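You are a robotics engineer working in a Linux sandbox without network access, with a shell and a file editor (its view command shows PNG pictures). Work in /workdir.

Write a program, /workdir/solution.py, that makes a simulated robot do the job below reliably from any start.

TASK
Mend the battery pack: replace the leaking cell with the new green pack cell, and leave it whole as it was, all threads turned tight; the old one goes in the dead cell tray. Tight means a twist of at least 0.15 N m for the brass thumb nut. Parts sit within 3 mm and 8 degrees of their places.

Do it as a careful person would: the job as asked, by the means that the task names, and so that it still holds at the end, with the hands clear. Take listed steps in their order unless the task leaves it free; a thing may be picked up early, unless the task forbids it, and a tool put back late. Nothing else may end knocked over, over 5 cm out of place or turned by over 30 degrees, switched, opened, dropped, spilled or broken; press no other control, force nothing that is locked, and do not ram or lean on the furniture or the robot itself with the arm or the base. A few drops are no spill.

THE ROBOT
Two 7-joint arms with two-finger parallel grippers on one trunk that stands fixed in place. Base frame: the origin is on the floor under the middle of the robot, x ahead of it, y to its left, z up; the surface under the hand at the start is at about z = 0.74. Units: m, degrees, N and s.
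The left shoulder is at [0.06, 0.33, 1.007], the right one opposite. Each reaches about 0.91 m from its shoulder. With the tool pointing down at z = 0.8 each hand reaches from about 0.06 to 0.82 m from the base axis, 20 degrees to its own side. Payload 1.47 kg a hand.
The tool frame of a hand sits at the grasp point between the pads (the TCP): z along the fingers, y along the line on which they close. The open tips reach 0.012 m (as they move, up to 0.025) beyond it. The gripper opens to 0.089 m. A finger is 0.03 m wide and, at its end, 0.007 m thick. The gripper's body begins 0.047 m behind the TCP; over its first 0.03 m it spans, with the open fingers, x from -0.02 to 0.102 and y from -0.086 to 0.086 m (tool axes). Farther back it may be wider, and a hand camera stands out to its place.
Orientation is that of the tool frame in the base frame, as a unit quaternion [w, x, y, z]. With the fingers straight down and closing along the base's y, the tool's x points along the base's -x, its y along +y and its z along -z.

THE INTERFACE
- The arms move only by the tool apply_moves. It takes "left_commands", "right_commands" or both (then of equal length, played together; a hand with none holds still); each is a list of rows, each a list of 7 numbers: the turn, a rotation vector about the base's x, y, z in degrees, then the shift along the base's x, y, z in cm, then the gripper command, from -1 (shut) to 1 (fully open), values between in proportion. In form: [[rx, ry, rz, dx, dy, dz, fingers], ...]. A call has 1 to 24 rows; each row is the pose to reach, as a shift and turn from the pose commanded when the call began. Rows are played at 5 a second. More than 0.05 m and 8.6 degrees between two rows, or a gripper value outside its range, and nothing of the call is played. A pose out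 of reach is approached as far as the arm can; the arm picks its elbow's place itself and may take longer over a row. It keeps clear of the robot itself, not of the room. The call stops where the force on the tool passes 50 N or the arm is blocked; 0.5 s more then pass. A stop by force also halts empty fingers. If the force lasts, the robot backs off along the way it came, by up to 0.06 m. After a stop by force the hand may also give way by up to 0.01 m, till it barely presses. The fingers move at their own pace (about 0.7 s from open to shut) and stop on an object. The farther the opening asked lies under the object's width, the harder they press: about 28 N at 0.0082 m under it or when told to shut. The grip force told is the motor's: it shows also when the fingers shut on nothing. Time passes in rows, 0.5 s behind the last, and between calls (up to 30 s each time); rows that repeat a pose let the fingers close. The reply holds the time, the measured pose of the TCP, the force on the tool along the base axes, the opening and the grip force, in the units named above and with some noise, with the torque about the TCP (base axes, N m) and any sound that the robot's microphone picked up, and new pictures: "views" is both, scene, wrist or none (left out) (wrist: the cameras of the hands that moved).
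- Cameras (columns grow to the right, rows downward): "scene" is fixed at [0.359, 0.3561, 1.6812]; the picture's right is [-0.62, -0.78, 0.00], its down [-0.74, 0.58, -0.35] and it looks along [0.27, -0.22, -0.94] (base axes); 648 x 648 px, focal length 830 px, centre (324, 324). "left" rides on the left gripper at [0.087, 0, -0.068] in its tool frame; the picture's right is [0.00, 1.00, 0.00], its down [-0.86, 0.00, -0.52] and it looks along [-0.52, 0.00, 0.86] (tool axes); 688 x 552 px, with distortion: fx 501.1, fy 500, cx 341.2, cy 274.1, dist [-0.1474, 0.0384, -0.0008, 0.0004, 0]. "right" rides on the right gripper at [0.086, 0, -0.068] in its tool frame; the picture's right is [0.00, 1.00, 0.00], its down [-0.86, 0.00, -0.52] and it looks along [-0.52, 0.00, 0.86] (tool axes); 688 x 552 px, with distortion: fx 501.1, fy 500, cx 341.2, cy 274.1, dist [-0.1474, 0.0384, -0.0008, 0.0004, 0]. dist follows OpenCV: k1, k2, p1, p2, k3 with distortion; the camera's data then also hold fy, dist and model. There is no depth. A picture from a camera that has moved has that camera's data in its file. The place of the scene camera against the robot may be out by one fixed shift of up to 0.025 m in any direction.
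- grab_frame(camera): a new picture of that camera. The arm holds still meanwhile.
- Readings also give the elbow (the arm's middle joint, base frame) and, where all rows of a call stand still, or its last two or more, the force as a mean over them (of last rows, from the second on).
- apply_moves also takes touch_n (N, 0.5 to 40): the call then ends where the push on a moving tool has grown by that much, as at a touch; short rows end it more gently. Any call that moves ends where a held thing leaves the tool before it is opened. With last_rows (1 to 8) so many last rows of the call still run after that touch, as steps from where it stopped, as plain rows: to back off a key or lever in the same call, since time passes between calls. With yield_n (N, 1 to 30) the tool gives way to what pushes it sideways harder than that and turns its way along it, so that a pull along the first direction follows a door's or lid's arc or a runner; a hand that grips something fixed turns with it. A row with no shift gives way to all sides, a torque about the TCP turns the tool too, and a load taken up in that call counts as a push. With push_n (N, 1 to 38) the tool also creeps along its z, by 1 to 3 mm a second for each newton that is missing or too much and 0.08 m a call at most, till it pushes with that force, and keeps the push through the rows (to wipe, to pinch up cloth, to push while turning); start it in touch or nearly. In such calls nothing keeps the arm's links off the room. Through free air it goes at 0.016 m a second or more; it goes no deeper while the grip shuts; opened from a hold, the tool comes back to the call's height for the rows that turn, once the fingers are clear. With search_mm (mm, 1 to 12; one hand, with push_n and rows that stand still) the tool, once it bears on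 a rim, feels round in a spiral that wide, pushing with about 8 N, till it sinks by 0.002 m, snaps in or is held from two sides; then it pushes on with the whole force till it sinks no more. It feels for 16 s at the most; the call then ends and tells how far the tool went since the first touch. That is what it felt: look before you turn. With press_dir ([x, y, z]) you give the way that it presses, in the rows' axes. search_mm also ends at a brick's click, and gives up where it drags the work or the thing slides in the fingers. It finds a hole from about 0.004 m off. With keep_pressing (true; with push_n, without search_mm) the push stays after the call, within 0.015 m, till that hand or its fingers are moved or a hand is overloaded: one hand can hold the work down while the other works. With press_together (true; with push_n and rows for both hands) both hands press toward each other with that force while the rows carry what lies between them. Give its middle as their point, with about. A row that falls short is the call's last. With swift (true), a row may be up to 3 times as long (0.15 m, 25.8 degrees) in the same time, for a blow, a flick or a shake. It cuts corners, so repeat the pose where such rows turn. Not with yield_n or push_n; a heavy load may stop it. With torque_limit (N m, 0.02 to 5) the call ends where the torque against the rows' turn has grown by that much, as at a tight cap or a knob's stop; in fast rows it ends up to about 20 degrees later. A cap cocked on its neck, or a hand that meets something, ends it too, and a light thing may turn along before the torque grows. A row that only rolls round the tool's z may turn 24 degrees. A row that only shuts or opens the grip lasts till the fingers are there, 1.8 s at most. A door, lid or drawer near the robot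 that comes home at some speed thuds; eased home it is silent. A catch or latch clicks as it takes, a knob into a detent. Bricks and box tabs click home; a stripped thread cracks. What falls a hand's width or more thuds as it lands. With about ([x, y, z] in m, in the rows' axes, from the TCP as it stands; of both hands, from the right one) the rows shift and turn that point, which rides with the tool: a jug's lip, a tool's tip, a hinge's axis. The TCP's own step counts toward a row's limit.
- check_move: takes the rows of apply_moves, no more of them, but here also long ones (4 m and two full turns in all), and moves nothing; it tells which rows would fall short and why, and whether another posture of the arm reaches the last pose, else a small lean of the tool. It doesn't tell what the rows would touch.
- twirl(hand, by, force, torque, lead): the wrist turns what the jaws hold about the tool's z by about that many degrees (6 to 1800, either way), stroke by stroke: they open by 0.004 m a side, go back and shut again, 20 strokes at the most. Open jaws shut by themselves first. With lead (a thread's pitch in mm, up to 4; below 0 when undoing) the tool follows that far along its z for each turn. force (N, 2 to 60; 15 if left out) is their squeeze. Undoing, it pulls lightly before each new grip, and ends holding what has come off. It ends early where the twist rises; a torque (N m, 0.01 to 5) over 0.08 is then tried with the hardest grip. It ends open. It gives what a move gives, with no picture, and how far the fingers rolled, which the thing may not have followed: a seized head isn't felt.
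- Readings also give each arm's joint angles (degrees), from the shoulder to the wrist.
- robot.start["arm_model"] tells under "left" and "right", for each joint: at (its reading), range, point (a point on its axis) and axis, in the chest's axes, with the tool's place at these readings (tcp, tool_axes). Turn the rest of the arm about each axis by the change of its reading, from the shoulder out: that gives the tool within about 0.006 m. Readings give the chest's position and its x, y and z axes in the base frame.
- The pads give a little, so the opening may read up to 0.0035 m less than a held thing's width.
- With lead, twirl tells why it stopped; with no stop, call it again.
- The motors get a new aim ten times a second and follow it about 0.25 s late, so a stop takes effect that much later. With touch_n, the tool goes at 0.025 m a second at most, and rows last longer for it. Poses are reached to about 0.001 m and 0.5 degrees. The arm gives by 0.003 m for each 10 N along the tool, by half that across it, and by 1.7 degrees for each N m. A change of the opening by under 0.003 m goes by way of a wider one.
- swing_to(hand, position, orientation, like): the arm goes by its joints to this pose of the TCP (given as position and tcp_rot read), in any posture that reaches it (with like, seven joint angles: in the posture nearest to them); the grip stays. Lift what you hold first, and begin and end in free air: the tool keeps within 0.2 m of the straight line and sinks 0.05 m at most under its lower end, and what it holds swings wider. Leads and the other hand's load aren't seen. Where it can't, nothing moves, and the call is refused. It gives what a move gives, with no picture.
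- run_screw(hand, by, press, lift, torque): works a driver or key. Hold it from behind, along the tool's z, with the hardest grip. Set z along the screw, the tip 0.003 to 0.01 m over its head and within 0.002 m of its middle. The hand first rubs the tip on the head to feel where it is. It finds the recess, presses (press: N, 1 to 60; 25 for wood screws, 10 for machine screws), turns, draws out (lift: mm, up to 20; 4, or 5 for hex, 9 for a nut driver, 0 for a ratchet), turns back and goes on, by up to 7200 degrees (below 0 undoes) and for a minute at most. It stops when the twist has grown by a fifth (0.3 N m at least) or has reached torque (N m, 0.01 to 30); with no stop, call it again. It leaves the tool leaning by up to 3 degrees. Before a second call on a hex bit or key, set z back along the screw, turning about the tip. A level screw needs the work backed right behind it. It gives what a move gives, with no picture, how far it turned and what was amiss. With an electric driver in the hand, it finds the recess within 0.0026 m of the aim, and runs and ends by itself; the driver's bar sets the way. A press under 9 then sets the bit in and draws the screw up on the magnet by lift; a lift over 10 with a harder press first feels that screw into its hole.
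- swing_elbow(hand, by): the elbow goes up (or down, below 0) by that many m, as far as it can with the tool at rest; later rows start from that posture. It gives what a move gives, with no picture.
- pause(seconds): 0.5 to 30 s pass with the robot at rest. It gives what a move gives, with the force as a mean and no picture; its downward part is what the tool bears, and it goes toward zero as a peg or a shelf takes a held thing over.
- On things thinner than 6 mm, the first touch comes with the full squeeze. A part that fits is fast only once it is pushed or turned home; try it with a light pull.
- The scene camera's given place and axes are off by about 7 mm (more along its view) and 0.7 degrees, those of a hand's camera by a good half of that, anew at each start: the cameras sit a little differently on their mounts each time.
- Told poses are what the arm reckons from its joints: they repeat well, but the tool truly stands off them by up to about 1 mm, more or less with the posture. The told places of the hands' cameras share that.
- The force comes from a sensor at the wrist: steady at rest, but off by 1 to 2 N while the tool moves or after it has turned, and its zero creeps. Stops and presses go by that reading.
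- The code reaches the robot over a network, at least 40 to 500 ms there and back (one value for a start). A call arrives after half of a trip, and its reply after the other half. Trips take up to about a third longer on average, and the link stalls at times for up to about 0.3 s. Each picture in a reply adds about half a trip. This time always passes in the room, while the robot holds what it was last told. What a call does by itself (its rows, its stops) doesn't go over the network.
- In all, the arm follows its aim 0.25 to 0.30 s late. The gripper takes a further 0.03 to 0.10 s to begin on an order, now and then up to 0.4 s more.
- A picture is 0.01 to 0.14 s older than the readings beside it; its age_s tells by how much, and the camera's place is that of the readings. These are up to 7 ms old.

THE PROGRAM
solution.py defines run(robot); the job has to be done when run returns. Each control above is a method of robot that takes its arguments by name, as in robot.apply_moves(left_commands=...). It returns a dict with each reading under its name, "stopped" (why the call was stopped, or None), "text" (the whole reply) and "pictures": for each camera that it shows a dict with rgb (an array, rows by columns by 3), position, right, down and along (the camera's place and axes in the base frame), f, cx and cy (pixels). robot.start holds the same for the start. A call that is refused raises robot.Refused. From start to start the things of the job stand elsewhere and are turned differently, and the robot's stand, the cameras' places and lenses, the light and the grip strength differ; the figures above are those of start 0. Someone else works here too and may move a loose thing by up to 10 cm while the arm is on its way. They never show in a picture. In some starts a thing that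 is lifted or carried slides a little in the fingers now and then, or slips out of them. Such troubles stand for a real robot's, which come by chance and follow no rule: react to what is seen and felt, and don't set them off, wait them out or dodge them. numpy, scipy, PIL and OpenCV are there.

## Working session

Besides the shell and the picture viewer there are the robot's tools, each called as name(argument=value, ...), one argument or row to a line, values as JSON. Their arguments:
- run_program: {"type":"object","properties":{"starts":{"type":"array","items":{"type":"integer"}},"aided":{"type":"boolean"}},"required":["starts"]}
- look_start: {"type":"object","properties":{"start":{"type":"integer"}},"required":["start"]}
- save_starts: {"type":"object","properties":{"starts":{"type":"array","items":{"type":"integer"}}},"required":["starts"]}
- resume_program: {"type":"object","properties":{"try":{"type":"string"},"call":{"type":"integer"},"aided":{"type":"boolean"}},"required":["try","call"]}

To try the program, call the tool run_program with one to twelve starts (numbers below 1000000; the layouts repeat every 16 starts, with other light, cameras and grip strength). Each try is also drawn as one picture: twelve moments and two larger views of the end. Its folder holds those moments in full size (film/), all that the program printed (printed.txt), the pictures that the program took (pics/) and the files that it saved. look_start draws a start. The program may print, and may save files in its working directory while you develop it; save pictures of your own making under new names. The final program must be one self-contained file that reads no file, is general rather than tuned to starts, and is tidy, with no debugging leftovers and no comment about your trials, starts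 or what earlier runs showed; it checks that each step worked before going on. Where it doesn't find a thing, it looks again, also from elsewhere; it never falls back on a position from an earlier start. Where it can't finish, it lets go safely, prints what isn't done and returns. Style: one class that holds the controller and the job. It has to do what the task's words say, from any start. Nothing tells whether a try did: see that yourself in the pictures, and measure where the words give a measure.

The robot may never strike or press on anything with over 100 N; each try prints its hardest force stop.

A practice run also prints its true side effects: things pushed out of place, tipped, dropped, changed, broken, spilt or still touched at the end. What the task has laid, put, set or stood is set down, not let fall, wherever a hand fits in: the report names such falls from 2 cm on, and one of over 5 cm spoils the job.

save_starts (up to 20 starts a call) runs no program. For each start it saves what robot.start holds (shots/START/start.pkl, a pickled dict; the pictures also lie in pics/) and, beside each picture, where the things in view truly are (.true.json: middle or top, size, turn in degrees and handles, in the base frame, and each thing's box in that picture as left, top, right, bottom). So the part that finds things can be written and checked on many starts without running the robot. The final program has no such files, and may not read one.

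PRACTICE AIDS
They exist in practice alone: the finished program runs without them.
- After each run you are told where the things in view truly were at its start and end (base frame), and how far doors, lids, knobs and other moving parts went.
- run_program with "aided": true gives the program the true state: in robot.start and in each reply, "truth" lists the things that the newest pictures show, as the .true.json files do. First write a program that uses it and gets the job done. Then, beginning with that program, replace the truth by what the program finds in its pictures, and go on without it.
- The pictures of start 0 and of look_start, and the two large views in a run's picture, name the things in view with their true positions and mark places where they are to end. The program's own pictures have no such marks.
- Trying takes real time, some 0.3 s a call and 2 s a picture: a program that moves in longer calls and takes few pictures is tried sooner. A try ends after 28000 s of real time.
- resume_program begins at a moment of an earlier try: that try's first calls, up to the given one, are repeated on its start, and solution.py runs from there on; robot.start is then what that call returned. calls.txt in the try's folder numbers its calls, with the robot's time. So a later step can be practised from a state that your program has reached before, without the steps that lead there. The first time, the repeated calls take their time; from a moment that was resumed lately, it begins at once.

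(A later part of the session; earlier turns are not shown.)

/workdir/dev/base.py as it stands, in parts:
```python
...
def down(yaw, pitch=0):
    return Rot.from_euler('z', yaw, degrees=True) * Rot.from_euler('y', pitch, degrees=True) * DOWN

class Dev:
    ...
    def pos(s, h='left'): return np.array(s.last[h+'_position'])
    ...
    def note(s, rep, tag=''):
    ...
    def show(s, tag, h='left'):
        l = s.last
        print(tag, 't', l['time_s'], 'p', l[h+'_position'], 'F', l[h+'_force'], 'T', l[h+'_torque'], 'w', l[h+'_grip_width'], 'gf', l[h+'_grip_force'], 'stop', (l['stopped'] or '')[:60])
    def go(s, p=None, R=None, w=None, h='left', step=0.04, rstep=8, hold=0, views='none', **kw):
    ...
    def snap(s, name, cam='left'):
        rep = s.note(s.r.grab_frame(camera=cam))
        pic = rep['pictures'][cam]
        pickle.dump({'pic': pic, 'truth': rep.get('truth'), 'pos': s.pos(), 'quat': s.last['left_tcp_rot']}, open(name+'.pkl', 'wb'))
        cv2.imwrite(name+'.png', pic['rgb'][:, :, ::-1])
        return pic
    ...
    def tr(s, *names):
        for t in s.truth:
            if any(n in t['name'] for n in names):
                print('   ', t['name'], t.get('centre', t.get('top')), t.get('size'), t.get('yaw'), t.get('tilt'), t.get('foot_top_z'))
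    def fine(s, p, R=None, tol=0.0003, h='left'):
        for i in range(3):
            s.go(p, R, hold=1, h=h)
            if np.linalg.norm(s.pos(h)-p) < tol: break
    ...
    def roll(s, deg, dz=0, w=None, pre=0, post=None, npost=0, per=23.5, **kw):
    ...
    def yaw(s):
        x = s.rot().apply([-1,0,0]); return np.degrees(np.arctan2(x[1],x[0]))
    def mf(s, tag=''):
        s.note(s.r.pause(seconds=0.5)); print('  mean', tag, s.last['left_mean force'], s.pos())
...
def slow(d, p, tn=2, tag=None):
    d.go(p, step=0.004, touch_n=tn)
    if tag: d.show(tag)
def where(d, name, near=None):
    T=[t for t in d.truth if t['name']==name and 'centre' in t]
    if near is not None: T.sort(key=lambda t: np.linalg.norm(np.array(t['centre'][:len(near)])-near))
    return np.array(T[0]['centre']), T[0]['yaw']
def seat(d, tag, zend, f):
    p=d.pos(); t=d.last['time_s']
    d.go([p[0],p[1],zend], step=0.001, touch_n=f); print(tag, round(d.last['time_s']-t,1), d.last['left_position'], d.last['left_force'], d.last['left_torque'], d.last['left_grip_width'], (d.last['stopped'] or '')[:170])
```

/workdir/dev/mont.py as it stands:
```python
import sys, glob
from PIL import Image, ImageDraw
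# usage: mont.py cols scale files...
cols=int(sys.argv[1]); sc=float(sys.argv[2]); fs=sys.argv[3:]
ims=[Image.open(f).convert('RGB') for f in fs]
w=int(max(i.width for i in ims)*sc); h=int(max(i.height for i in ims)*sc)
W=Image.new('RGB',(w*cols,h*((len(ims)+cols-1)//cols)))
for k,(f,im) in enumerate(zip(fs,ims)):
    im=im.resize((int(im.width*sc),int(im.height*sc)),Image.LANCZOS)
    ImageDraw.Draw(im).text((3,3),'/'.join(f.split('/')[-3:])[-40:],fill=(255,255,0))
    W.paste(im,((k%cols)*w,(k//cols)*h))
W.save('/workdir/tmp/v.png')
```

```bash
cd /workdir; cut -c1-260 runs/017_start0/printed.txt | grep -v -e tray -e holder -e leaking -e '^right' -e chest| head -90; python dev/mont.py 4 0.55 runs/017_start0/{new_c,new_d,new_e,new_f,bar_e,board_d,board_e,board_f}.png; tail -2 runs/017_start0/calls.txt
```

```text
base [0.535 0.195 0.776] -104.0
    green pack cell [0.503, 0.203, 0.761] [0.065, 0.018, 0.018] -104.0 0 [0.752, 0.77]
    green pack cell [0.536, 0.194, 0.808] [0.065, 0.018, 0.018] -104.0 174 [0.798, 0.818]
    green pack cell [0.567, 0.187, 0.761] [0.065, 0.018, 0.018] -104.0 0 [0.752, 0.771]
    green pack cell [0.503, 0.203, 0.761] [0.065, 0.018, 0.018] -104.0 0 [0.752, 0.77]
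    green pack cell [0.535, 0.194, 0.78] [0.065, 0.018, 0.018] -104.0 174 [0.77, 0.79]
    green pack cell [0.567, 0.187, 0.761] [0.065, 0.018, 0.018] -104.0 0 [0.752, 0.771]
cell touch t 596.5 p [0.5353, 0.1961, 0.791] F [0.1, 0.9, -1.0] T [0.01, 0.01, 0.0] w 0.0184 gf 28.4 stop stopped in row 10 (left hand): the force on the tool changed
cell 2.1 [0.5355, 0.1959, 0.7895] [0.1, 0.2, -0.3] [-0.01, -0.01, 0.01] 0.0184 stopped in row 7 (left hand): the force on the tool changed by as much as was asked; the commanded pose now lies on the row's line, as far along as the tool got
SOUND ['heard: snap'] ['heard']
cell 3.7 [0.5356, 0.1959, 0.7834] [0.4, 0.2, 0.3] [0.06, -0.01, 0.01] 0.0184 stopped in row 16 (left hand): the force on the tool changed by as much as was asked; the commanded pose now lies on the row's line, as far along as the tool got
  mean  [0.24, 0.05, 0.2] [0.5356 0.1959 0.7834]
    battery pack base [0.535, 0.194, 0.776] [0.154, 0.128, 0.072] -104.0 0 [0.74, 0.812]
    green pack cell [0.503, 0.202, 0.761] [0.065, 0.018, 0.018] -104.0 0 [0.752, 0.77]
    green pack cell [0.535, 0.194, 0.761] [0.065, 0.018, 0.018] -104.0 174 [0.751, 0.771]
    green pack cell [0.567, 0.186, 0.761] [0.065, 0.018, 0.018] -104.0 0 [0.752, 0.771]
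open t 604.7 p [0.5356, 0.1959, 0.7834] F [0.3, 0.0, -0.1] T [0.01, 0.03, 0.0] w 0.022 gf 0.1 stop 
up t 607.3 p [0.5348, 0.1952, 0.8203] F [0.1, 0.1, 0.1] T [0.0, 0.02, -0.01] w 0.022 gf 0.0 stop 
base [0.535 0.194 0.776] -104.0
    battery pack base [0.535, 0.194, 0.776] [0.154, 0.128, 0.072] -104.0 0 [0.74, 0.812]
    green pack cell [0.503, 0.202, 0.761] [0.065, 0.018, 0.018] -104.0 3 [0.751, 0.771]
    green pack cell [0.535, 0.194, 0.761] [0.065, 0.018, 0.018] -104.0 174 [0.751, 0.771]
    green pack cell [0.567, 0.186, 0.761] [0.065, 0.018, 0.018] -104.0 4 [0.751, 0.771]
grip t 620.1 p [0.5201, 0.3297, 0.7677] F [-0.1, -0.3, 0.7] T [0.0, -0.05, 0.0] w 0.01 gf 28.1 stop 
base [0.535 0.194 0.776] -104.0
SOUND ['heard: snap'] ['heard']
bar touch t 633.5 p [0.5399, 0.2132, 0.7982] F [-0.7, 0.6, -1.6] T [-0.04, -0.03, -0.01] w 0.01 gf 28.0 stop stopped in row 12 (left hand): the force on the tool changed
bar 2.6 [0.54, 0.2132, 0.7982] [-0.4, 0.6, 0.3] [-0.01, -0.02, -0.01] 0.01 stopped in row 10 (left hand): the force on the tool changed by as much as was asked; the commanded pose now lies on the row's line, as far along as the tool got
    battery pack base [0.535, 0.194, 0.776] [0.154, 0.128, 0.072] -104.0 0 [0.74, 0.812]
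    cell clamp bar [0.54, 0.213, 0.776] [0.01, 0.113, 0.01] -104.0 1 [0.771, 0.781]
    cell clamp bar [0.601, 0.075, 0.745] [0.01, 0.113, 0.01] -90.0 0 [0.74, 0.75]
open t 637.4 p [0.5398, 0.2127, 0.7984] F [-0.2, -2.7, 0.5] T [0.05, -0.03, 0.01] w 0.0168 gf 0.0 stop 
up t 639.1 p [0.54, 0.2133, 0.8198] F [0.1, 0.2, -0.1] T [-0.03, 0.01, -0.01] w 0.0168 gf 0.1 stop 
grip t 650.0 p [0.6008, 0.0752, 0.7684] F [0.1, 0.2, 0.1] T [-0.03, 0.01, 0.0] w 0.01 gf 27.7 stop 
base [0.535 0.195 0.776] -104.0
bar touch t 662.4 p [0.531, 0.1769, 0.8004] F [0.1, 0.2, 0.9] T [-0.04, 0.04, 0.01] w 0.01 gf 27.4 stop stopped in row 10 (left hand): the force on the tool changed
SOUND ['heard: snap'] ['heard']
bar 2.6 [0.5307, 0.1774, 0.7991] [0.1, 0.0, 0.6] [0.03, 0.05, 0.0] 0.01 stopped in row 10 (left hand): the force on the tool changed by as much as was asked; the commanded pose now lies on the row's line, as far along as the tool got
    battery pack base [0.535, 0.195, 0.776] [0.154, 0.128, 0.072] -104.0 0 [0.74, 0.812]
    cell clamp bar [0.54, 0.213, 0.776] [0.01, 0.113, 0.01] -104.0 0 [0.771, 0.781]
    cell clamp bar [0.531, 0.177, 0.776] [0.01, 0.113, 0.01] -104.0 0 [0.771, 0.781]
open t 666.3 p [0.5308, 0.1774, 0.7991] F [0.0, 0.2, -0.2] T [-0.02, -0.01, -0.02] w 0.0168 gf 0.0 stop 
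up t 668.0 p [0.531, 0.1768, 0.8198] F [-0.4, -0.1, -0.1] T [0.02, -0.05, 0.01] w 0.0168 gf 0.1 stop 
grip t 681.0 p [0.4004, 0.12, 0.7748] F [0.0, -0.2, -0.1] T [0.04, -0.01, 0.0] w 0.022 gf 27.8 stop 
base [0.535 0.195 0.776] -104.0
    battery pack base [0.535, 0.195, 0.776] [0.154, 0.128, 0.072] -104.0 0 [0.74, 0.812]
    protection board [0.536, 0.195, 0.826] [0.098, 0.044, 0.02] -104.0 0 [0.815, 0.836]
dn t 689.1 p [0.5356, 0.1956, 0.8228] F [0.1, -0.1, -0.2] T [0.02, 0.02, 0.02] w 0.022 gf 27.5 stop 
    battery pack base [0.535, 0.195, 0.776] [0.154, 0.128, 0.072] -104.0 0 [0.74, 0.812]
    protection board [0.536, 0.195, 0.798] [0.098, 0.044, 0.02] -104.0 0 [0.787, 0.808]
board touch t 692.9 p [0.535, 0.1956, 0.8136] F [-0.1, -0.2, -0.8] T [0.03, 0.05, -0.02] w 0.022 gf 27.4 stop stopped in row 11 (left hand): the force on the tool changed
SOUND ['heard: snap'] ['heard']
board 3.3 [0.5352, 0.1953, 0.811] [-0.3, -0.2, 1.3] [0.02, 0.04, 0.0] 0.022 stopped in row 13 (left hand): the force on the tool changed by as much as was asked; the commanded pose now lies on the row's line, as far along as the tool got
    battery pack base [0.535, 0.195, 0.776] [0.154, 0.128, 0.072] -104.0 0 [0.74, 0.812]
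    protection board [0.535, 0.195, 0.787] [0.098, 0.044, 0.02] -104.0 0 [0.776, 0.797]
open t 697.5 p [0.5352, 0.1954, 0.811] F [-0.2, 0.2, 0.1] T [-0.03, -0.03, 0.0] w 0.034 gf 0.0 stop 
up t 699.1 p [0.5353, 0.1955, 0.8301] F [0.2, 0.2, 0.2] T [-0.03, 0.03, 0.0] w 0.034 gf 0.0 stop 
    battery pack base [0.535, 0.195, 0.776] [0.154, 0.128, 0.072] -104.0 0 [0.74, 0.812]
    battery pack cover [0.39, 0.299, 0.773] [0.154, 0.128, 0.066] -90.0 0 [0.74, 0.806]
    protection board [0.535, 0.195, 0.787] [0.098, 0.044, 0.02] -104.0 0 [0.776, 0.797]
381 700.0 s apply_moves
382 700.1 s grab_frame
```

View /workdir/tmp/v.png

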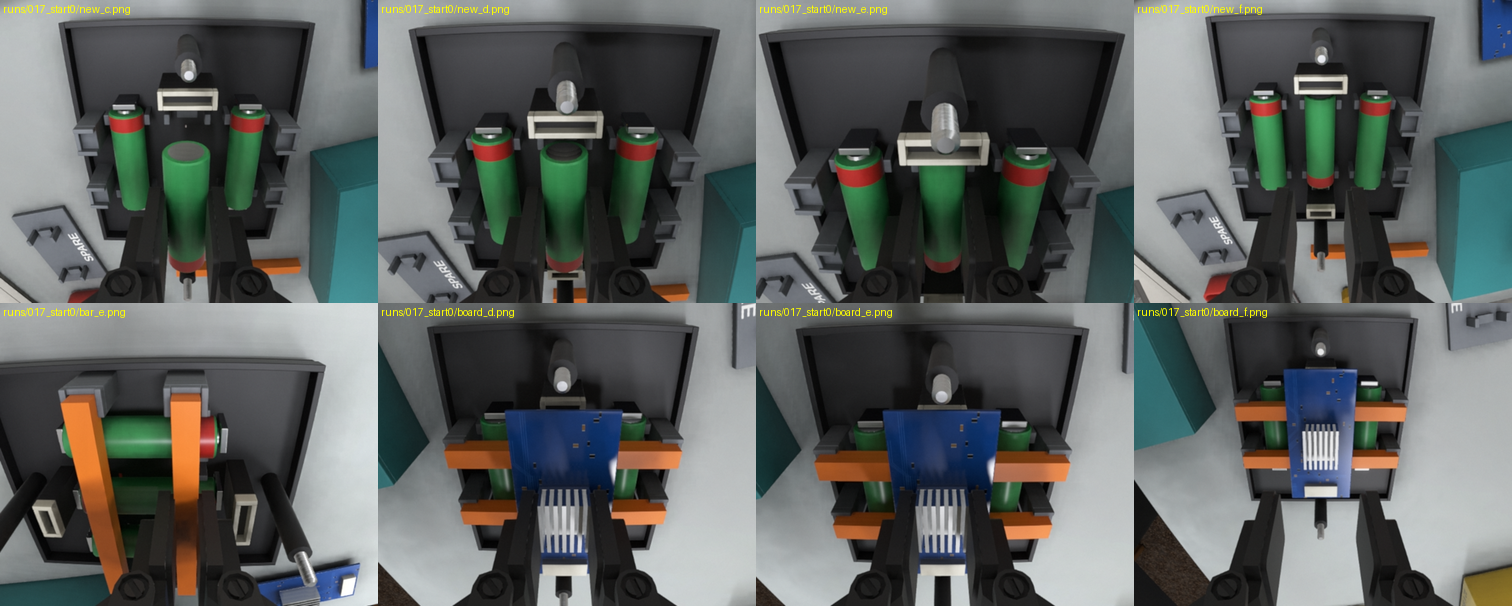

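```bash
cd /workdir; cat dev/base.py > solution.py; cat >> solution.py <<'E'

def run(robot):
    d = Dev(robot); d.grip['left']=0.04
    def P(x,y,z): 
        return np.array([d.c[0],d.c[1],0])+Rot.from_euler('z',d.Y,degrees=True).apply([x,y,z])
    def upd(n):
        d.snap(n); d.c,d.Y=where(d,'battery pack base'); print('base',d.c,d.Y); d.c=d.c+[0.0004,0.0005,0]
    upd('x')
    def pick(name,q,da,w,z,zh):
        d.go(list(q)+[0.9], w=w); 
        for k in range(3):
            d.snap('pick'); q,a=where(d,name,q[:2]); a+=da
            if 'nut' in name: a=-104
            d.fine([q[0],q[1],zh],down(a)); slow(d,[q[0],q[1],z]); d.go(w=0,hold=1); d.show('grip')
            if d.last['left_grip_width']>0.005: break
            d.go(w=w,hold=1); slow(d,[q[0],q[1],zh])
        d.snap('held'); d.go([q[0],q[1],0.91],step=0.02)
    pick('battery pack cover',[0.39,0.299],0,0.036,0.8145,0.87)
    d.go(P(0,0,0.91),down(d.Y),step=0.02); d.fine(P(0,0,0.905)); upd('cov_a'); d.tr('cover')
    slow(d,P(0,0,0.855),tag='dn'); d.fine(P(0,0,0.85)); upd('cov_b'); d.tr('cover')
    d.go(P(0,0,0.825),step=0.0015,touch_n=3); d.show('cover touch')
    seat(d,'cover',0.815,8); d.snap('cov_c'); d.tr('cover','base')
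    d.go(w=0.036, hold=1); d.show('open')
    slow(d,P(0,0,0.86),5,'up');d.go(P(0,0,0.9)); upd('cov_d'); d.tr('cover','nut')
    pick('brass thumb nut',[0.502,0.4],0,0.04,0.7685,0.82)
    d.go(P(-0.064,0,0.89),down(-30)); upd('nut_a'); d.fine(P(-0.064,0,0.86)); d.snap('nut_b')
    slow(d,P(-0.064,0,0.845)); d.fine(P(-0.064,0,0.843)); d.snap('nut_c'); d.tr('nut')
    d.go(P(-0.064,0,0.825),step=0.001,touch_n=2); d.show('nut touch'); d.snap('nut_d'); d.tr('nut','base')
    z0=d.pos()[2]
    for k in range(4):
        d.roll(-270,-0.0006-(0.001 if k==0 else 0),w=0,per=22.5,torque_limit=0.1); d.show('turn'); print(d.yaw())
        d.go(w=0.034,hold=1); d.roll(270,0,per=22.5); d.fine(np.r_[P(-0.064,0,0)[:2],d.pos()[2]],down(-30)); d.snap(f'nut_t{k}'); d.tr('nut','base'); d.go(w=0,hold=1); d.show('grip')
E
```

```text
(no output)
```

resume_program(
  try="017_start0",
  call=381,
  aided=true,
)

```text
start 0: the program ran to its end; ended at 801 s after 77 calls; force stops 0; side effects: pack nut0 is still touched; picture: runs/018_start0/film.png
truly, at the start (base frame, m): battery pack base middle [0.539, 0.198, 0.776], turned -110.0 degrees; battery pack cover middle [0.539, 0.198, 0.789], turned -110.0 degrees; green pack cell middle [0.57, 0.024, 0.749], turned -68.0 degrees; brass thumb nut middle [0.56, 0.258, 0.809], turned -110.0 degrees; brass thumb nut middle [0.517, 0.138, 0.809], turned -110.0 degrees; dead cell tray top [0.656, 0.395, 0.744], turned 90.0 degrees; battery box switch middle [0.686, -0.119, 0.827], turned to -12.0 degrees (shut -12.0, open 12.0); yellow rig plug middle [0.569, -0.094, 0.745], turned 90.0 degrees; yellow banana lead middle [0.458, -0.12, 0.742]; yellow rig plug middle [0.569, -0.146, 0.745], turned 90.0 degrees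; battery box middle [0.716, -0.12, 0.782], turned -90.0 degrees; black rig plug middle [0.577, -0.204, 0.745], turned 90.0 degrees; black banana lead middle [0.466, -0.23, 0.742]; black rig plug middle [0.577, -0.256, 0.745], turned 90.0 degrees; ammeter middle [0.716, -0.252, 0.802], turned -90.0 degrees; spare cell holder middle [0.666, 0.27, 0.749], turned -90.0 degrees
truly, at the end (base frame, m): battery pack base middle [0.535, 0.195, 0.776], turned -104.0 degrees; battery pack cover middle [0.535, 0.195, 0.789], turned -104.0 degrees; brass thumb nut middle [0.551, 0.257, 0.812], turned -30.0 degrees; brass thumb nut middle [0.55, 0.399, 0.747], turned -100.0 degrees; leaking cell middle [0.654, 0.395, 0.753], turned -90.0 degrees; dead cell tray top [0.656, 0.395, 0.744], turned 90.0 degrees; spare cell holder middle [0.666, 0.27, 0.749], turned -90.0 degrees; dead cell tray middle [0.656, 0.395, 0.752], turned -90.0 degrees; black banana lead middle [0.466, -0.23, 0.742]; yellow banana lead middle [0.458, -0.12, 0.742]; black rig plug middle [0.577, -0.204, 0.745], turned 90.0 degrees; yellow rig plug middle [0.569, -0.146, 0.745], turned 90.0 degrees; black rig plug middle [0.577, -0.256, 0.745], turned 90.0 degrees; yellow rig plug middle [0.569, -0.094, 0.745], turned 90.0 degrees; red rig plug middle [0.573, -0.315, 0.745], turned 90.0 degrees; battery pack leaflet middle [0.871, 0.185, 0.873], turned -81.0 degrees
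truly, parts that move: battery box switch turns from -12 (shut) to 12 (open) degrees: -12 at the start, -12 to -12 on the way, -12 at the end
 0.024, 0.015] -30.0 1 [0.815, 0.83]
    brass thumb nut [0.55, 0.399, 0.747] [0.024, 0.024, 0.015] -100.0 0 [0.74, 0.755]
nut touch t 754.5 p [0.5505, 0.258, 0.8351] F [-0.3, 0.5, -0.7] T [-0.01, -0.03, 0.02] w 0.0236 gf 27.9 stop stopped in row 9 (left hand): the force on the tool changed 
    battery pack base [0.535, 0.195, 0.776] [0.154, 0.128, 0.072] -104.0 0 [0.74, 0.812]
    brass thumb nut [0.551, 0.257, 0.814] [0.024, 0.024, 0.015] -30.0 0 [0.807, 0.822]
    brass thumb nut [0.55, 0.399, 0.747] [0.024, 0.024, 0.015] -100.0 0 [0.74, 0.755]
turn t 757.6 p [0.5507, 0.2584, 0.8344] F [0.4, 0.2, 0.5] T [0.01, 0.03, -0.02] w 0.0236 gf 28.1 stop 
60.158108804154686
    battery pack base [0.535, 0.195, 0.776] [0.154, 0.128, 0.072] -104.0 0 [0.74, 0.812]
    brass thumb nut [0.551, 0.257, 0.814] [0.024, 0.024, 0.015] 60.0 0 [0.806, 0.821]
    brass thumb nut [0.55, 0.399, 0.747] [0.024, 0.024, 0.015] -100.0 0 [0.74, 0.755]
grip t 766.2 p [0.5516, 0.2575, 0.8343] F [0.4, 0.5, 0.2] T [0.01, 0.02, -0.01] w 0.0236 gf 28.2 stop 
turn t 769.1 p [0.5521, 0.2587, 0.8337] F [1.9, 2.2, 0.3] T [0.1, -0.11, -0.01] w 0.0236 gf 28.2 stop 
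59.90236377232756
    battery pack base [0.536, 0.195, 0.776] [0.154, 0.128, 0.072] -105.0 0 [0.74, 0.812]
    brass thumb nut [0.552, 0.257, 0.813] [0.024, 0.024, 0.015] 150.0 0 [0.805, 0.82]
    brass thumb nut [0.55, 0.399, 0.747] [0.024, 0.024, 0.015] -100.0 0 [0.74, 0.755]
grip t 777.9 p [0.5511, 0.2579, 0.8346] F [0.1, 0.9, 0.4] T [-0.03, -0.02, 0.0] w 0.0236 gf 27.6 stop 
turn t 781.0 p [0.5507, 0.2579, 0.834] F [-2.2, -1.6, 0.4] T [0.03, -0.05, 0.01] w 0.0236 gf 27.4 stop 
60.25700153485659
    battery pack base [0.535, 0.195, 0.776] [0.154, 0.128, 0.072] -104.0 0 [0.74, 0.812]
    brass thumb nut [0.551, 0.257, 0.812] [0.024, 0.024, 0.015] -120.0 0 [0.805, 0.82]
    brass thumb nut [0.55, 0.399, 0.747] [0.024, 0.024, 0.015] -100.0 0 [0.74, 0.755]
grip t 789.5 p [0.5499, 0.2578, 0.834] F [1.1, 1.1, 0.1] T [0.02, 0.07, 0.0] w 0.0236 gf 27.3 stop 
turn t 792.4 p [0.55, 0.2569, 0.8334] F [-1.2, -2.4, 2.1] T [0.03, -0.13, -0.02] w 0.0236 gf 27.7 stop 
59.74559258488487
    battery pack base [0.535, 0.195, 0.776] [0.154, 0.128, 0.072] -104.0 0 [0.74, 0.812]
    brass thumb nut [0.551, 0.257, 0.812] [0.024, 0.024, 0.015] -30.0 0 [0.804, 0.819]
    brass thumb nut [0.55, 0.399, 0.747] [0.024, 0.024, 0.015] -100.0 0 [0.74, 0.755]
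grip t 801.1 p [0.5511, 0.2581, 0.8329] F [-0.9, -1.2, 0.5] T [0.05, -0.01, -0.01] w 0.0236 gf 27.5 stop
```

```bash
cd /workdir; cut -c1-200 runs/018_start0/printed.txt | head -24; python dev/mont.py 4 0.55 runs/018_start0/{cov_a,cov_b,cov_d,nut_a,nut_b,nut_d,nut_t0,nut_t3}.png; tail -2 runs/018_start0/calls.txt
```

```text
base [0.535 0.195 0.776] -104.0
grip t 709.6 p [0.3897, 0.2997, 0.8141] F [-0.1, 0.2, -0.2] T [-0.02, 0.03, -0.02] w 0.016 gf 27.7 stop 
base [0.535 0.195 0.776] -104.0
    battery pack cover [0.535, 0.195, 0.864] [0.154, 0.128, 0.066] -104.0 0 [0.831, 0.898]
dn t 719.0 p [0.5353, 0.1953, 0.8549] F [0.0, -0.1, -1.0] T [0.02, 0.0, 0.0] w 0.016 gf 27.9 stop 
base [0.535 0.195 0.776] -104.0
    battery pack cover [0.535, 0.195, 0.809] [0.154, 0.128, 0.066] -104.0 0 [0.776, 0.842]
cover touch t 724.0 p [0.5352, 0.1952, 0.8299] F [-0.2, 0.0, 0.2] T [0.1, -0.06, 0.02] w 0.016 gf 27.5 stop stopped in row 16 (left hand): the force on the tool changed
cover 1.9 [0.5353, 0.1952, 0.8299] [0.5, 0.1, 0.1] [0.08, 0.05, -0.02] 0.016 stopped in row 6 (left hand): the force on the tool changed by as much as was asked; the commanded pose now lies on the row
    battery pack base [0.535, 0.195, 0.776] [0.154, 0.128, 0.072] -104.0 0 [0.74, 0.812]
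    battery pack cover [0.536, 0.195, 0.789] [0.154, 0.128, 0.066] -104.0 0 [0.756, 0.822]
open t 727.2 p [0.5353, 0.1952, 0.8299] F [-0.1, 0.0, 0.0] T [0.01, -0.01, 0.01] w 0.0364 gf 0.1 stop 
up t 729.4 p [0.5355, 0.1958, 0.8594] F [0.0, 0.2, -0.1] T [-0.04, 0.01, -0.01] w 0.0364 gf 0.1 stop 
base [0.535 0.195 0.776] -104.0
    battery pack cover [0.536, 0.195, 0.789] [0.154, 0.128, 0.066] -104.0 0 [0.756, 0.822]
    brass thumb nut [0.502, 0.4, 0.747] [0.024, 0.024, 0.015] -104.0 0 [0.74, 0.755]
    brass thumb nut [0.55, 0.399, 0.747] [0.024, 0.024, 0.015] -100.0 0 [0.74, 0.755]
grip t 740.3 p [0.5025, 0.4003, 0.7687] F [0.2, 0.1, 0.3] T [0.01, 0.05, 0.01] w 0.0236 gf 27.9 stop 
base [0.535 0.195 0.776] -104.0
    brass thumb nut [0.551, 0.257, 0.822] [0.024, 0.024, 0.015] -30.0 1 [0.815, 0.83]
    brass thumb nut [0.55, 0.399, 0.747] [0.024, 0.024, 0.015] -100.0 0 [0.74, 0.755]
nut touch t 754.5 p [0.5505, 0.258, 0.8351] F [-0.3, 0.5, -0.7] T [-0.01, -0.03, 0.02] w 0.0236 gf 27.9 stop stopped in row 9 (left hand): the force on the tool changed 
    battery pack base [0.535, 0.195, 0.776] [0.154, 0.128, 0.072] -104.0 0 [0.74, 0.812]
    brass thumb nut [0.551, 0.257, 0.814] [0.024, 0.024, 0.015] -30.0 0 [0.807, 0.822]
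457 799.6 s grab_frame
458 801.1 s apply_moves
```

View /workdir/tmp/v.png

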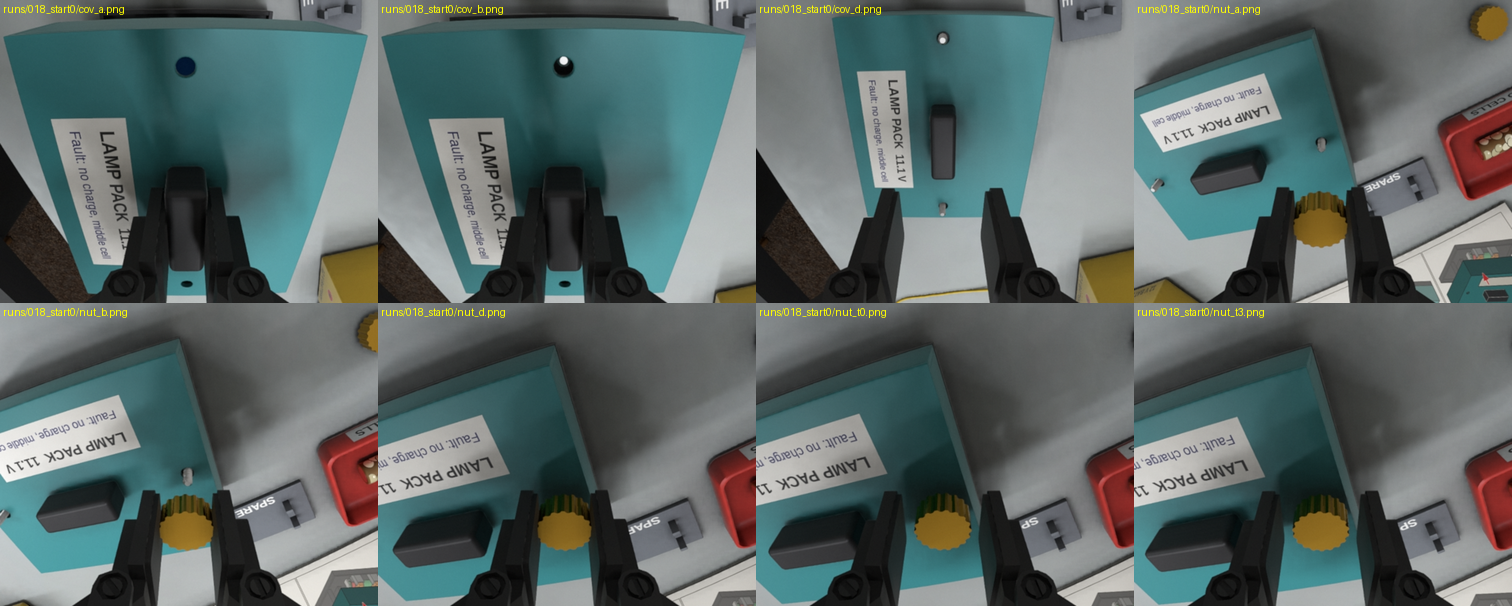

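```bash
cd /workdir; cat dev/base.py > solution.py; cat >> solution.py <<'E'

def run(robot):
    d = Dev(robot); d.grip['left']=0
    def P(x,y,z): 
        return np.array([d.c[0],d.c[1],0])+Rot.from_euler('z',d.Y,degrees=True).apply([x,y,z])
    def upd(n):
        d.snap(n); d.c,d.Y=where(d,'battery pack base'); print('base',d.c,d.Y); d.c=d.c+[0.0004,0.0005,0]
    upd('x')
    def back():
        a=d.yaw(); a=a-360 if a>-10 else a
        d.go(w=0.034,hold=1)
        if a<-40: d.roll(-30-a,0,per=22.5)
        upd('t'); d.tr('nut'); d.fine(np.r_[P(-0.064,0,0)[:2],d.pos()[2]],down(-30)); d.go(w=0,hold=1); d.show('grip')
    for k in range(7):
        rep=d.roll(-270,-0.0006,w=0,per=22.5,torque_limit=0.08); d.show('turn'); print(d.yaw(), rep['stopped'])
        if rep['stopped']: break
        back()
    d.mf(); print(d.last['left_torque'])
    back()
    for k in range(14):
        d.roll(-4,0,w=0); d.snap('t'); print(k, round(d.yaw(),1), d.last['left_force'], d.last['left_torque'], d.last.get('heard'), where(d,'battery pack base'), where(d,'brass thumb nut',d.pos()[:2]))
E
```

```text
(no output)
```

resume_program(
  try="018_start0",
  call=458,
  aided=true,
)

```text
start 0: the program ran to its end; ended at 868 s after 68 calls; force stops 0; side effects: pack nut0 is still touched; picture: runs/019_start0/film.png
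truly, at the start (base frame, m): battery pack base middle [0.539, 0.198, 0.776], turned -110.0 degrees; battery pack cover middle [0.539, 0.198, 0.789], turned -110.0 degrees; green pack cell middle [0.57, 0.024, 0.749], turned -68.0 degrees; brass thumb nut middle [0.56, 0.258, 0.809], turned -110.0 degrees; brass thumb nut middle [0.517, 0.138, 0.809], turned -110.0 degrees; dead cell tray top [0.656, 0.395, 0.744], turned 90.0 degrees; battery box switch middle [0.686, -0.119, 0.827], turned to -12.0 degrees (shut -12.0, open 12.0); yellow rig plug middle [0.569, -0.094, 0.745], turned 90.0 degrees; yellow banana lead middle [0.458, -0.12, 0.742]; yellow rig plug middle [0.569, -0.146, 0.745], turned 90.0 degrees; battery box middle [0.716, -0.12, 0.782], turned -90.0 degrees; black rig plug middle [0.577, -0.204, 0.745], turned 90.0 degrees; black banana lead middle [0.466, -0.23, 0.742]; black rig plug middle [0.577, -0.256, 0.745], turned 90.0 degrees; ammeter middle [0.716, -0.252, 0.802], turned -90.0 degrees; spare cell holder middle [0.666, 0.27, 0.749], turned -90.0 degrees
truly, at the end (base frame, m): battery pack base middle [0.535, 0.196, 0.776], turned -107.0 degrees; battery pack cover middle [0.536, 0.196, 0.789], turned -107.0 degrees; brass thumb nut middle [0.554, 0.257, 0.809], turned -64.0 degrees; brass thumb nut middle [0.55, 0.399, 0.747], turned -100.0 degrees; leaking cell middle [0.654, 0.395, 0.753], turned -90.0 degrees; dead cell tray top [0.656, 0.395, 0.744], turned 90.0 degrees; spare cell holder middle [0.666, 0.27, 0.749], turned -90.0 degrees; dead cell tray middle [0.656, 0.395, 0.752], turned -90.0 degrees; black banana lead middle [0.466, -0.23, 0.742]; yellow banana lead middle [0.458, -0.12, 0.742]; black rig plug middle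 [0.577, -0.204, 0.745], turned 90.0 degrees; yellow rig plug middle [0.569, -0.146, 0.745], turned 90.0 degrees; black rig plug middle [0.577, -0.256, 0.745], turned 90.0 degrees; yellow rig plug middle [0.569, -0.094, 0.745], turned 90.0 degrees; red rig plug middle [0.573, -0.315, 0.745], turned 90.0 degrees; battery pack leaflet middle [0.871, 0.185, 0.873], turned -81.0 degrees
truly, parts that move: battery box switch turns from -12 (shut) to 12 (open) degrees: -12 at the start, -12 to -12 on the way, -12 at the end
 asked; the commanded pose is now the measured one
turn t 847.1 p [0.5541, 0.2575, 0.8299] F [-0.8, -0.1, 0.0] T [0.03, -0.11, -0.06] w 0.0236 gf 28.5 stop stopped in row 2 (left hand): the torque grew by the amount 
-44.92231093747814 stopped in row 2 (left hand): the torque grew by the amount asked; the commanded pose is now the measured one
  mean  [-0.2, 0.3, -0.19] [0.5541 0.2575 0.8299]
[-0.03, -0.05, -0.02]
base [0.535 0.196 0.776] -107.0
    brass thumb nut [0.554, 0.257, 0.809] [0.024, 0.024, 0.015] -45.0 0 [0.802, 0.817]
    brass thumb nut [0.55, 0.399, 0.747] [0.024, 0.024, 0.015] -100.0 0 [0.74, 0.755]
grip t 854.6 p [0.5539, 0.2579, 0.8299] F [0.5, 0.1, 0.0] T [0.0, 0.01, -0.01] w 0.0236 gf 27.9 stop 
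0 -33.8 [-0.3, -0.2, 0.0] [0.03, -0.04, 0.1] None (array([0.535, 0.196, 0.776]), -107.0) (array([0.554, 0.257, 0.809]), -48.0)
1 -37.8 [0.1, 0.2, 0.0] [-0.04, 0.01, 0.14] None (array([0.535, 0.196, 0.776]), -107.0) (array([0.554, 0.257, 0.809]), -49.0)
2 -41.9 [-0.7, 0.1, 0.1] [0.0, 0.0, 0.13] None (array([0.535, 0.196, 0.776]), -107.0) (array([0.554, 0.257, 0.809]), -50.0)
3 -46.2 [-0.1, 0.1, 0.1] [0.0, -0.01, 0.12] None (array([0.535, 0.196, 0.776]), -107.0) (array([0.554, 0.257, 0.809]), -52.0)
4 -49.8 [0.1, 0.1, -0.2] [0.0, 0.0, 0.14] None (array([0.535, 0.196, 0.776]), -107.0) (array([0.554, 0.257, 0.809]), -53.0)
5 -54.0 [-0.1, -0.2, 0.0] [0.02, -0.05, 0.18] None (array([0.535, 0.196, 0.776]), -107.0) (array([0.554, 0.257, 0.809]), -56.0)
6 -57.8 [0.5, -0.4, 0.2] [0.03, 0.01, 0.2] None (array([0.535, 0.196, 0.776]), -107.0) (array([0.554, 0.257, 0.809]), -59.0)
7 -61.8 [0.1, -0.3, 0.3] [0.01, -0.04, 0.2] None (array([0.535, 0.196, 0.776]), -107.0) (array([0.554, 0.257, 0.809]), -60.0)
8 -65.7 [-0.1, -0.1, -0.1] [0.04, -0.01, 0.21] None (array([0.535, 0.196, 0.776]), -107.0) (array([0.554, 0.257, 0.809]), -61.0)
9 -69.6 [-0.4, 0.0, 0.0] [0.01, -0.07, 0.2] None (array([0.535, 0.196, 0.776]), -107.0) (array([0.554, 0.257, 0.809]), -61.0)
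10 -73.7 [-0.3, 0.5, -0.2] [-0.03, -0.08, 0.2] None (array([0.535, 0.196, 0.776]), -107.0) (array([0.554, 0.257, 0.809]), -62.0)
11 -77.9 [0.2, 0.2, -0.1] [0.03, -0.08, 0.27] None (array([0.535, 0.196, 0.776]), -107.0) (array([0.554, 0.257, 0.809]), -63.0)
12 -82.0 [-0.2, 0.4, -0.4] [-0.01, -0.08, 0.2] None (array([0.535, 0.196, 0.776]), -107.0) (array([0.554, 0.257, 0.809]), -63.0)
13 -85.9 [2.0, 1.7, -0.1] [0.03, -0.08, 0.18] None (array([0.535, 0.196, 0.776]), -107.0) (array([0.554, 0.257, 0.809]), -64.0)
```

```bash
cd /workdir; cut -c1-250 runs/019_start0/printed.txt | grep -v 0.747 | head -34; tail -32 runs/019_start0/calls.txt | head -5
```

```text
base [0.535 0.195 0.776] -104.0
turn t 804.2 p [0.5509, 0.2583, 0.8323] F [0.3, 0.4, 0.4] T [-0.05, -0.07, -0.02] w 0.0236 gf 27.8 stop 
59.74643421248784 None
base [0.535 0.195 0.776] -105.0
    brass thumb nut [0.551, 0.257, 0.811] [0.024, 0.024, 0.015] 60.0 0 [0.804, 0.819]
grip t 811.9 p [0.5524, 0.2574, 0.8319] F [0.1, 0.4, 0.0] T [-0.02, -0.02, 0.0] w 0.0236 gf 27.7 stop 
turn t 814.8 p [0.5531, 0.2585, 0.8313] F [1.6, 2.3, 0.2] T [0.01, 0.0, -0.03] w 0.0236 gf 27.9 stop 
59.74544406386378 None
base [0.535 0.195 0.776] -106.0
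    brass thumb nut [0.552, 0.256, 0.811] [0.024, 0.024, 0.015] 150.0 0 [0.803, 0.818]
grip t 823.5 p [0.5533, 0.2571, 0.8309] F [-1.2, -1.3, 0.5] T [-0.03, 0.06, 0.0] w 0.0236 gf 27.5 stop 
turn t 826.5 p [0.554, 0.2582, 0.83] F [1.0, 2.3, 0.1] T [-0.02, -0.03, -0.06] w 0.0236 gf 27.7 stop 
59.589803482141804 None
base [0.535 0.196 0.776] -107.0
    brass thumb nut [0.554, 0.257, 0.81] [0.024, 0.024, 0.015] -120.0 0 [0.802, 0.817]
grip t 835.2 p [0.5535, 0.2577, 0.8303] F [0.0, 0.3, 0.2] T [0.0, -0.01, 0.0] w 0.0236 gf 27.9 stop 
turn t 838.6 p [0.5536, 0.2577, 0.8297] F [-0.2, -0.2, 0.2] T [0.05, -0.06, 0.03] w 0.0236 gf 28.2 stop 
60.00122637694921 None
base [0.535 0.196 0.776] -107.0
    brass thumb nut [0.554, 0.257, 0.809] [0.024, 0.024, 0.015] -30.0 0 [0.802, 0.817]
grip t 846.1 p [0.5542, 0.2575, 0.8299] F [-0.6, -0.8, 0.0] T [-0.01, 0.02, -0.02] w 0.0236 gf 27.8 stop 
STOP stopped in row 2 (left hand): the torque grew by the amount asked; the commanded pose is now the measured one
turn t 847.1 p [0.5541, 0.2575, 0.8299] F [-0.8, -0.1, 0.0] T [0.03, -0.11, -0.06] w 0.0236 gf 28.5 stop stopped in row 2 (left hand): the torque grew by the amount 
-44.92231093747814 stopped in row 2 (left hand): the torque grew by the amount asked; the commanded pose is now the measured one
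  mean  [-0.2, 0.3, -0.19] [0.5541 0.2575 0.8299]
[-0.03, -0.05, -0.02]
base [0.535 0.196 0.776] -107.0
    brass thumb nut [0.554, 0.257, 0.809] [0.024, 0.024, 0.015] -45.0 0 [0.802, 0.817]
grip t 854.6 p [0.5539, 0.2579, 0.8299] F [0.5, 0.1, 0.0] T [0.0, 0.01, -0.01] w 0.0236 gf 27.9 stop 
0 -33.8 [-0.3, -0.2, 0.0] [0.03, -0.04, 0.1] None (array([0.535, 0.196, 0.776]), -107.0) (array([0.554, 0.257, 0.809]), -48.0)
1 -37.8 [0.1, 0.2, 0.0] [-0.04, 0.01, 0.14] None (array([0.535, 0.196, 0.776]), -107.0) (array([0.554, 0.257, 0.809]), -49.0)
2 -41.9 [-0.7, 0.1, 0.1] [0.0, 0.0, 0.13] None (array([0.535, 0.196, 0.776]), -107.0) (array([0.554, 0.257, 0.809]), -50.0)
3 -46.2 [-0.1, 0.1, 0.1] [0.0, -0.01, 0.12] None (array([0.535, 0.196, 0.776]), -107.0) (array([0.554, 0.257, 0.809]), -52.0)
4 -49.8 [0.1, 0.1, -0.2] [0.0, 0.0, 0.14] None (array([0.535, 0.196, 0.776]), -107.0) (array([0.554, 0.257, 0.809]), -53.0)
495 851.4 s apply_moves
496 852.4 s apply_moves
497 853.4 s apply_moves
498 854.6 s apply_moves
499 855.4 s apply_moves
```

```bash
cd /workdir; cat dev/base.py > solution.py; cat >> solution.py <<'E'

def run(robot):
    d = Dev(robot); d.grip['left']=0
    def st(tag):
        d.snap('t'); print(tag, d.last['time_s'], round(d.yaw(),1), d.last['left_force'], d.last['left_torque'], d.last['left_grip_width'], d.last['left_grip_force'], d.last.get('heard'), where(d,'battery pack base'), where(d,'brass thumb nut',d.pos()[:2]))
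    st('0')
    for tq in (0.2,0.3,0.45):
        rep=d.note(robot.twirl(hand='left',by=120,force=60,torque=tq,lead=0.8))
        print(' | '.join(l for l in rep['text'].split('\n') if not l.startswith(('right','chest','left_p','left_tcp','left_j','left_e','left j')))); st(str(tq))
    d.go(w=0.034,hold=1); d.fine(d.pos(),down(-30)); d.go(w=0,hold=1); st('grip')
    for per in (2,5,12):
        rep=d.roll(-40,0,w=0,per=per); st(f'roll {per}')
E
```

```text
(no output)
```

resume_program(
  try="019_start0",
  call=498,
  aided=true,
)

```text
start 0: the program ran to its end; ended at 904 s after 19 calls; force stops 0; side effects: pack nut0 is still touched; picture: runs/020_start0/film.png
truly, at the start (base frame, m): battery pack base middle [0.539, 0.198, 0.776], turned -110.0 degrees; battery pack cover middle [0.539, 0.198, 0.789], turned -110.0 degrees; green pack cell middle [0.57, 0.024, 0.749], turned -68.0 degrees; brass thumb nut middle [0.56, 0.258, 0.809], turned -110.0 degrees; brass thumb nut middle [0.517, 0.138, 0.809], turned -110.0 degrees; dead cell tray top [0.656, 0.395, 0.744], turned 90.0 degrees; battery box switch middle [0.686, -0.119, 0.827], turned to -12.0 degrees (shut -12.0, open 12.0); yellow rig plug middle [0.569, -0.094, 0.745], turned 90.0 degrees; yellow banana lead middle [0.458, -0.12, 0.742]; yellow rig plug middle [0.569, -0.146, 0.745], turned 90.0 degrees; battery box middle [0.716, -0.12, 0.782], turned -90.0 degrees; black rig plug middle [0.577, -0.204, 0.745], turned 90.0 degrees; black banana lead middle [0.466, -0.23, 0.742]; black rig plug middle [0.577, -0.256, 0.745], turned 90.0 degrees; ammeter middle [0.716, -0.252, 0.802], turned -90.0 degrees; spare cell holder middle [0.666, 0.27, 0.749], turned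 -90.0 degrees
truly, at the end (base frame, m): battery pack base middle [0.504, 0.289, 0.777], turned 139.0 degrees; battery pack cover middle [0.504, 0.289, 0.79], turned 139.0 degrees; brass thumb nut middle [0.553, 0.247, 0.81], turned 174.0 degrees; brass thumb nut middle [0.55, 0.399, 0.747], turned -100.0 degrees; leaking cell middle [0.654, 0.395, 0.753], turned -90.0 degrees; dead cell tray top [0.656, 0.395, 0.744], turned 90.0 degrees; spare cell holder middle [0.666, 0.27, 0.749], turned -90.0 degrees; dead cell tray middle [0.656, 0.395, 0.752], turned -90.0 degrees; black banana lead middle [0.466, -0.23, 0.742]; yellow banana lead middle [0.458, -0.12, 0.742]; black rig plug middle [0.577, -0.204, 0.745], turned 90.0 degrees; yellow rig plug middle [0.569, -0.146, 0.745], turned 90.0 degrees; black rig plug middle [0.577, -0.256, 0.745], turned 90.0 degrees; yellow rig plug middle [0.569, -0.094, 0.745], turned 90.0 degrees; red rig plug middle [0.573, -0.315, 0.745], turned 90.0 degrees; battery pack leaflet middle [0.871, 0.185, 0.873], turned -81.0 degrees
truly, parts that move: battery box switch turns from -12 (shut) to 12 (open) degrees: -12 at the start, -12 to -12 on the way, -12 at the end
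0 854.6 -30.1 [0.5, 0.1, 0.0] [0.0, 0.01, -0.01] 0.0236 28.3 None (array([0.535, 0.196, 0.776]), -107.0) (array([0.554, 0.257, 0.809]), -45.0)
STOP the twist at the wrist rose to the torque asked for
time_s: 867.6 | left_force: [0.0, 0.1, -0.2] | left_mean force: [0.05, 0.07, -0.3] | left_torque: [0.0, -0.01, 0.0] | left_grip_width: 0.0364 | left_grip_force: 0.0 | stops so far: 1, the hardest at 50 N | fingers rolled: 17.0 | strokes: 2 | stopped: the twist at the wrist rose to the torque asked for
0.2 867.6 -52.8 [0.0, 0.1, -0.2] [0.0, -0.01, 0.0] 0.0364 0.0 None (array([0.535, 0.196, 0.776]), -107.0) (array([0.554, 0.257, 0.809]), -55.0)
STOP the twist at the wrist rose to the torque asked for
time_s: 883.6 | left_force: [-0.2, 0.3, 0.2] | left_mean force: [-0.19, 0.18, 0.13] | left_torque: [0.02, -0.11, -0.03] | left_grip_width: 0.036 | left_grip_force: 0.1 | stops so far: 1, the hardest at 50 N | fingers rolled: 51.0 | strokes: 2 | stopped: the twist at the wrist rose to the torque asked for
0.3 883.6 -111.1 [-0.2, 0.3, 0.2] [0.02, -0.11, -0.03] 0.036 0.1 None (array([0.534, 0.196, 0.776]), -108.0) (array([0.554, 0.257, 0.809]), -67.0)
time_s: 892.4 | left_force: [-0.3, 0.4, 0.2] | left_mean force: [0.09, 1.07, -0.67] | left_torque: [0.0, -0.11, -0.04] | left_grip_width: 0.0352 | left_grip_force: 0.1 | stops so far: 1, the hardest at 50 N | fingers rolled: 120.0 | strokes: 2
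0.45 892.4 128.7 [-0.3, 0.4, 0.2] [0.0, -0.11, -0.04] 0.0352 0.1 None (array([0.502, 0.293, 0.776]), 144.0) (array([0.553, 0.255, 0.809]), 179.0)
grip 901.1 -5.2 [0.6, 2.4, 0.7] [0.06, 0.02, 0.06] 0.024 28.1 None (array([0.502, 0.292, 0.776]), 143.0) (array([0.553, 0.253, 0.809]), 178.0)
roll 2 902.5 -7.2 [1.9, 2.4, 1.0] [-0.18, 0.06, 0.07] 0.024 28.0 None (array([0.504, 0.291, 0.777]), 141.0) (array([0.553, 0.251, 0.81 ]), 176.0)
roll 5 903.3 -9.1 [2.7, 0.2, 0.5] [-0.14, 0.06, 0.1] 0.024 27.8 None (array([0.504, 0.289, 0.777]), 140.0) (array([0.553, 0.248, 0.81 ]), 175.0)
roll 12 904.3 -9.9 [2.8, 1.1, 1.1] [-0.16, 0.0, 0.16] 0.024 28.2 None (array([0.504, 0.289, 0.777]), 139.0) (array([0.553, 0.247, 0.81 ]), 174.0)
```

```bash
cd /workdir; cut -c1-520 runs/020_start0/printed.txt
```

```text
0 854.6 -30.1 [0.5, 0.1, 0.0] [0.0, 0.01, -0.01] 0.0236 28.3 None (array([0.535, 0.196, 0.776]), -107.0) (array([0.554, 0.257, 0.809]), -45.0)
STOP the twist at the wrist rose to the torque asked for
time_s: 867.6 | left_force: [0.0, 0.1, -0.2] | left_mean force: [0.05, 0.07, -0.3] | left_torque: [0.0, -0.01, 0.0] | left_grip_width: 0.0364 | left_grip_force: 0.0 | stops so far: 1, the hardest at 50 N | fingers rolled: 17.0 | strokes: 2 | stopped: the twist at the wrist rose to the torque asked for
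0.2 867.6 -52.8 [0.0, 0.1, -0.2] [0.0, -0.01, 0.0] 0.0364 0.0 None (array([0.535, 0.196, 0.776]), -107.0) (array([0.554, 0.257, 0.809]), -55.0)
STOP the twist at the wrist rose to the torque asked for
time_s: 883.6 | left_force: [-0.2, 0.3, 0.2] | left_mean force: [-0.19, 0.18, 0.13] | left_torque: [0.02, -0.11, -0.03] | left_grip_width: 0.036 | left_grip_force: 0.1 | stops so far: 1, the hardest at 50 N | fingers rolled: 51.0 | strokes: 2 | stopped: the twist at the wrist rose to the torque asked for
0.3 883.6 -111.1 [-0.2, 0.3, 0.2] [0.02, -0.11, -0.03] 0.036 0.1 None (array([0.534, 0.196, 0.776]), -108.0) (array([0.554, 0.257, 0.809]), -67.0)
time_s: 892.4 | left_force: [-0.3, 0.4, 0.2] | left_mean force: [0.09, 1.07, -0.67] | left_torque: [0.0, -0.11, -0.04] | left_grip_width: 0.0352 | left_grip_force: 0.1 | stops so far: 1, the hardest at 50 N | fingers rolled: 120.0 | strokes: 2
0.45 892.4 128.7 [-0.3, 0.4, 0.2] [0.0, -0.11, -0.04] 0.0352 0.1 None (array([0.502, 0.293, 0.776]), 144.0) (array([0.553, 0.255, 0.809]), 179.0)
grip 901.1 -5.2 [0.6, 2.4, 0.7] [0.06, 0.02, 0.06] 0.024 28.1 None (array([0.502, 0.292, 0.776]), 143.0) (array([0.553, 0.253, 0.809]), 178.0)
roll 2 902.5 -7.2 [1.9, 2.4, 1.0] [-0.18, 0.06, 0.07] 0.024 28.0 None (array([0.504, 0.291, 0.777]), 141.0) (array([0.553, 0.251, 0.81 ]), 176.0)
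roll 5 903.3 -9.1 [2.7, 0.2, 0.5] [-0.14, 0.06, 0.1] 0.024 27.8 None (array([0.504, 0.289, 0.777]), 140.0) (array([0.553, 0.248, 0.81 ]), 175.0)
roll 12 904.3 -9.9 [2.8, 1.1, 1.1] [-0.16, 0.0, 0.16] 0.024 28.2 None (array([0.504, 0.289, 0.777]), 139.0) (array([0.553, 0.247, 0.81 ]), 174.0)
```

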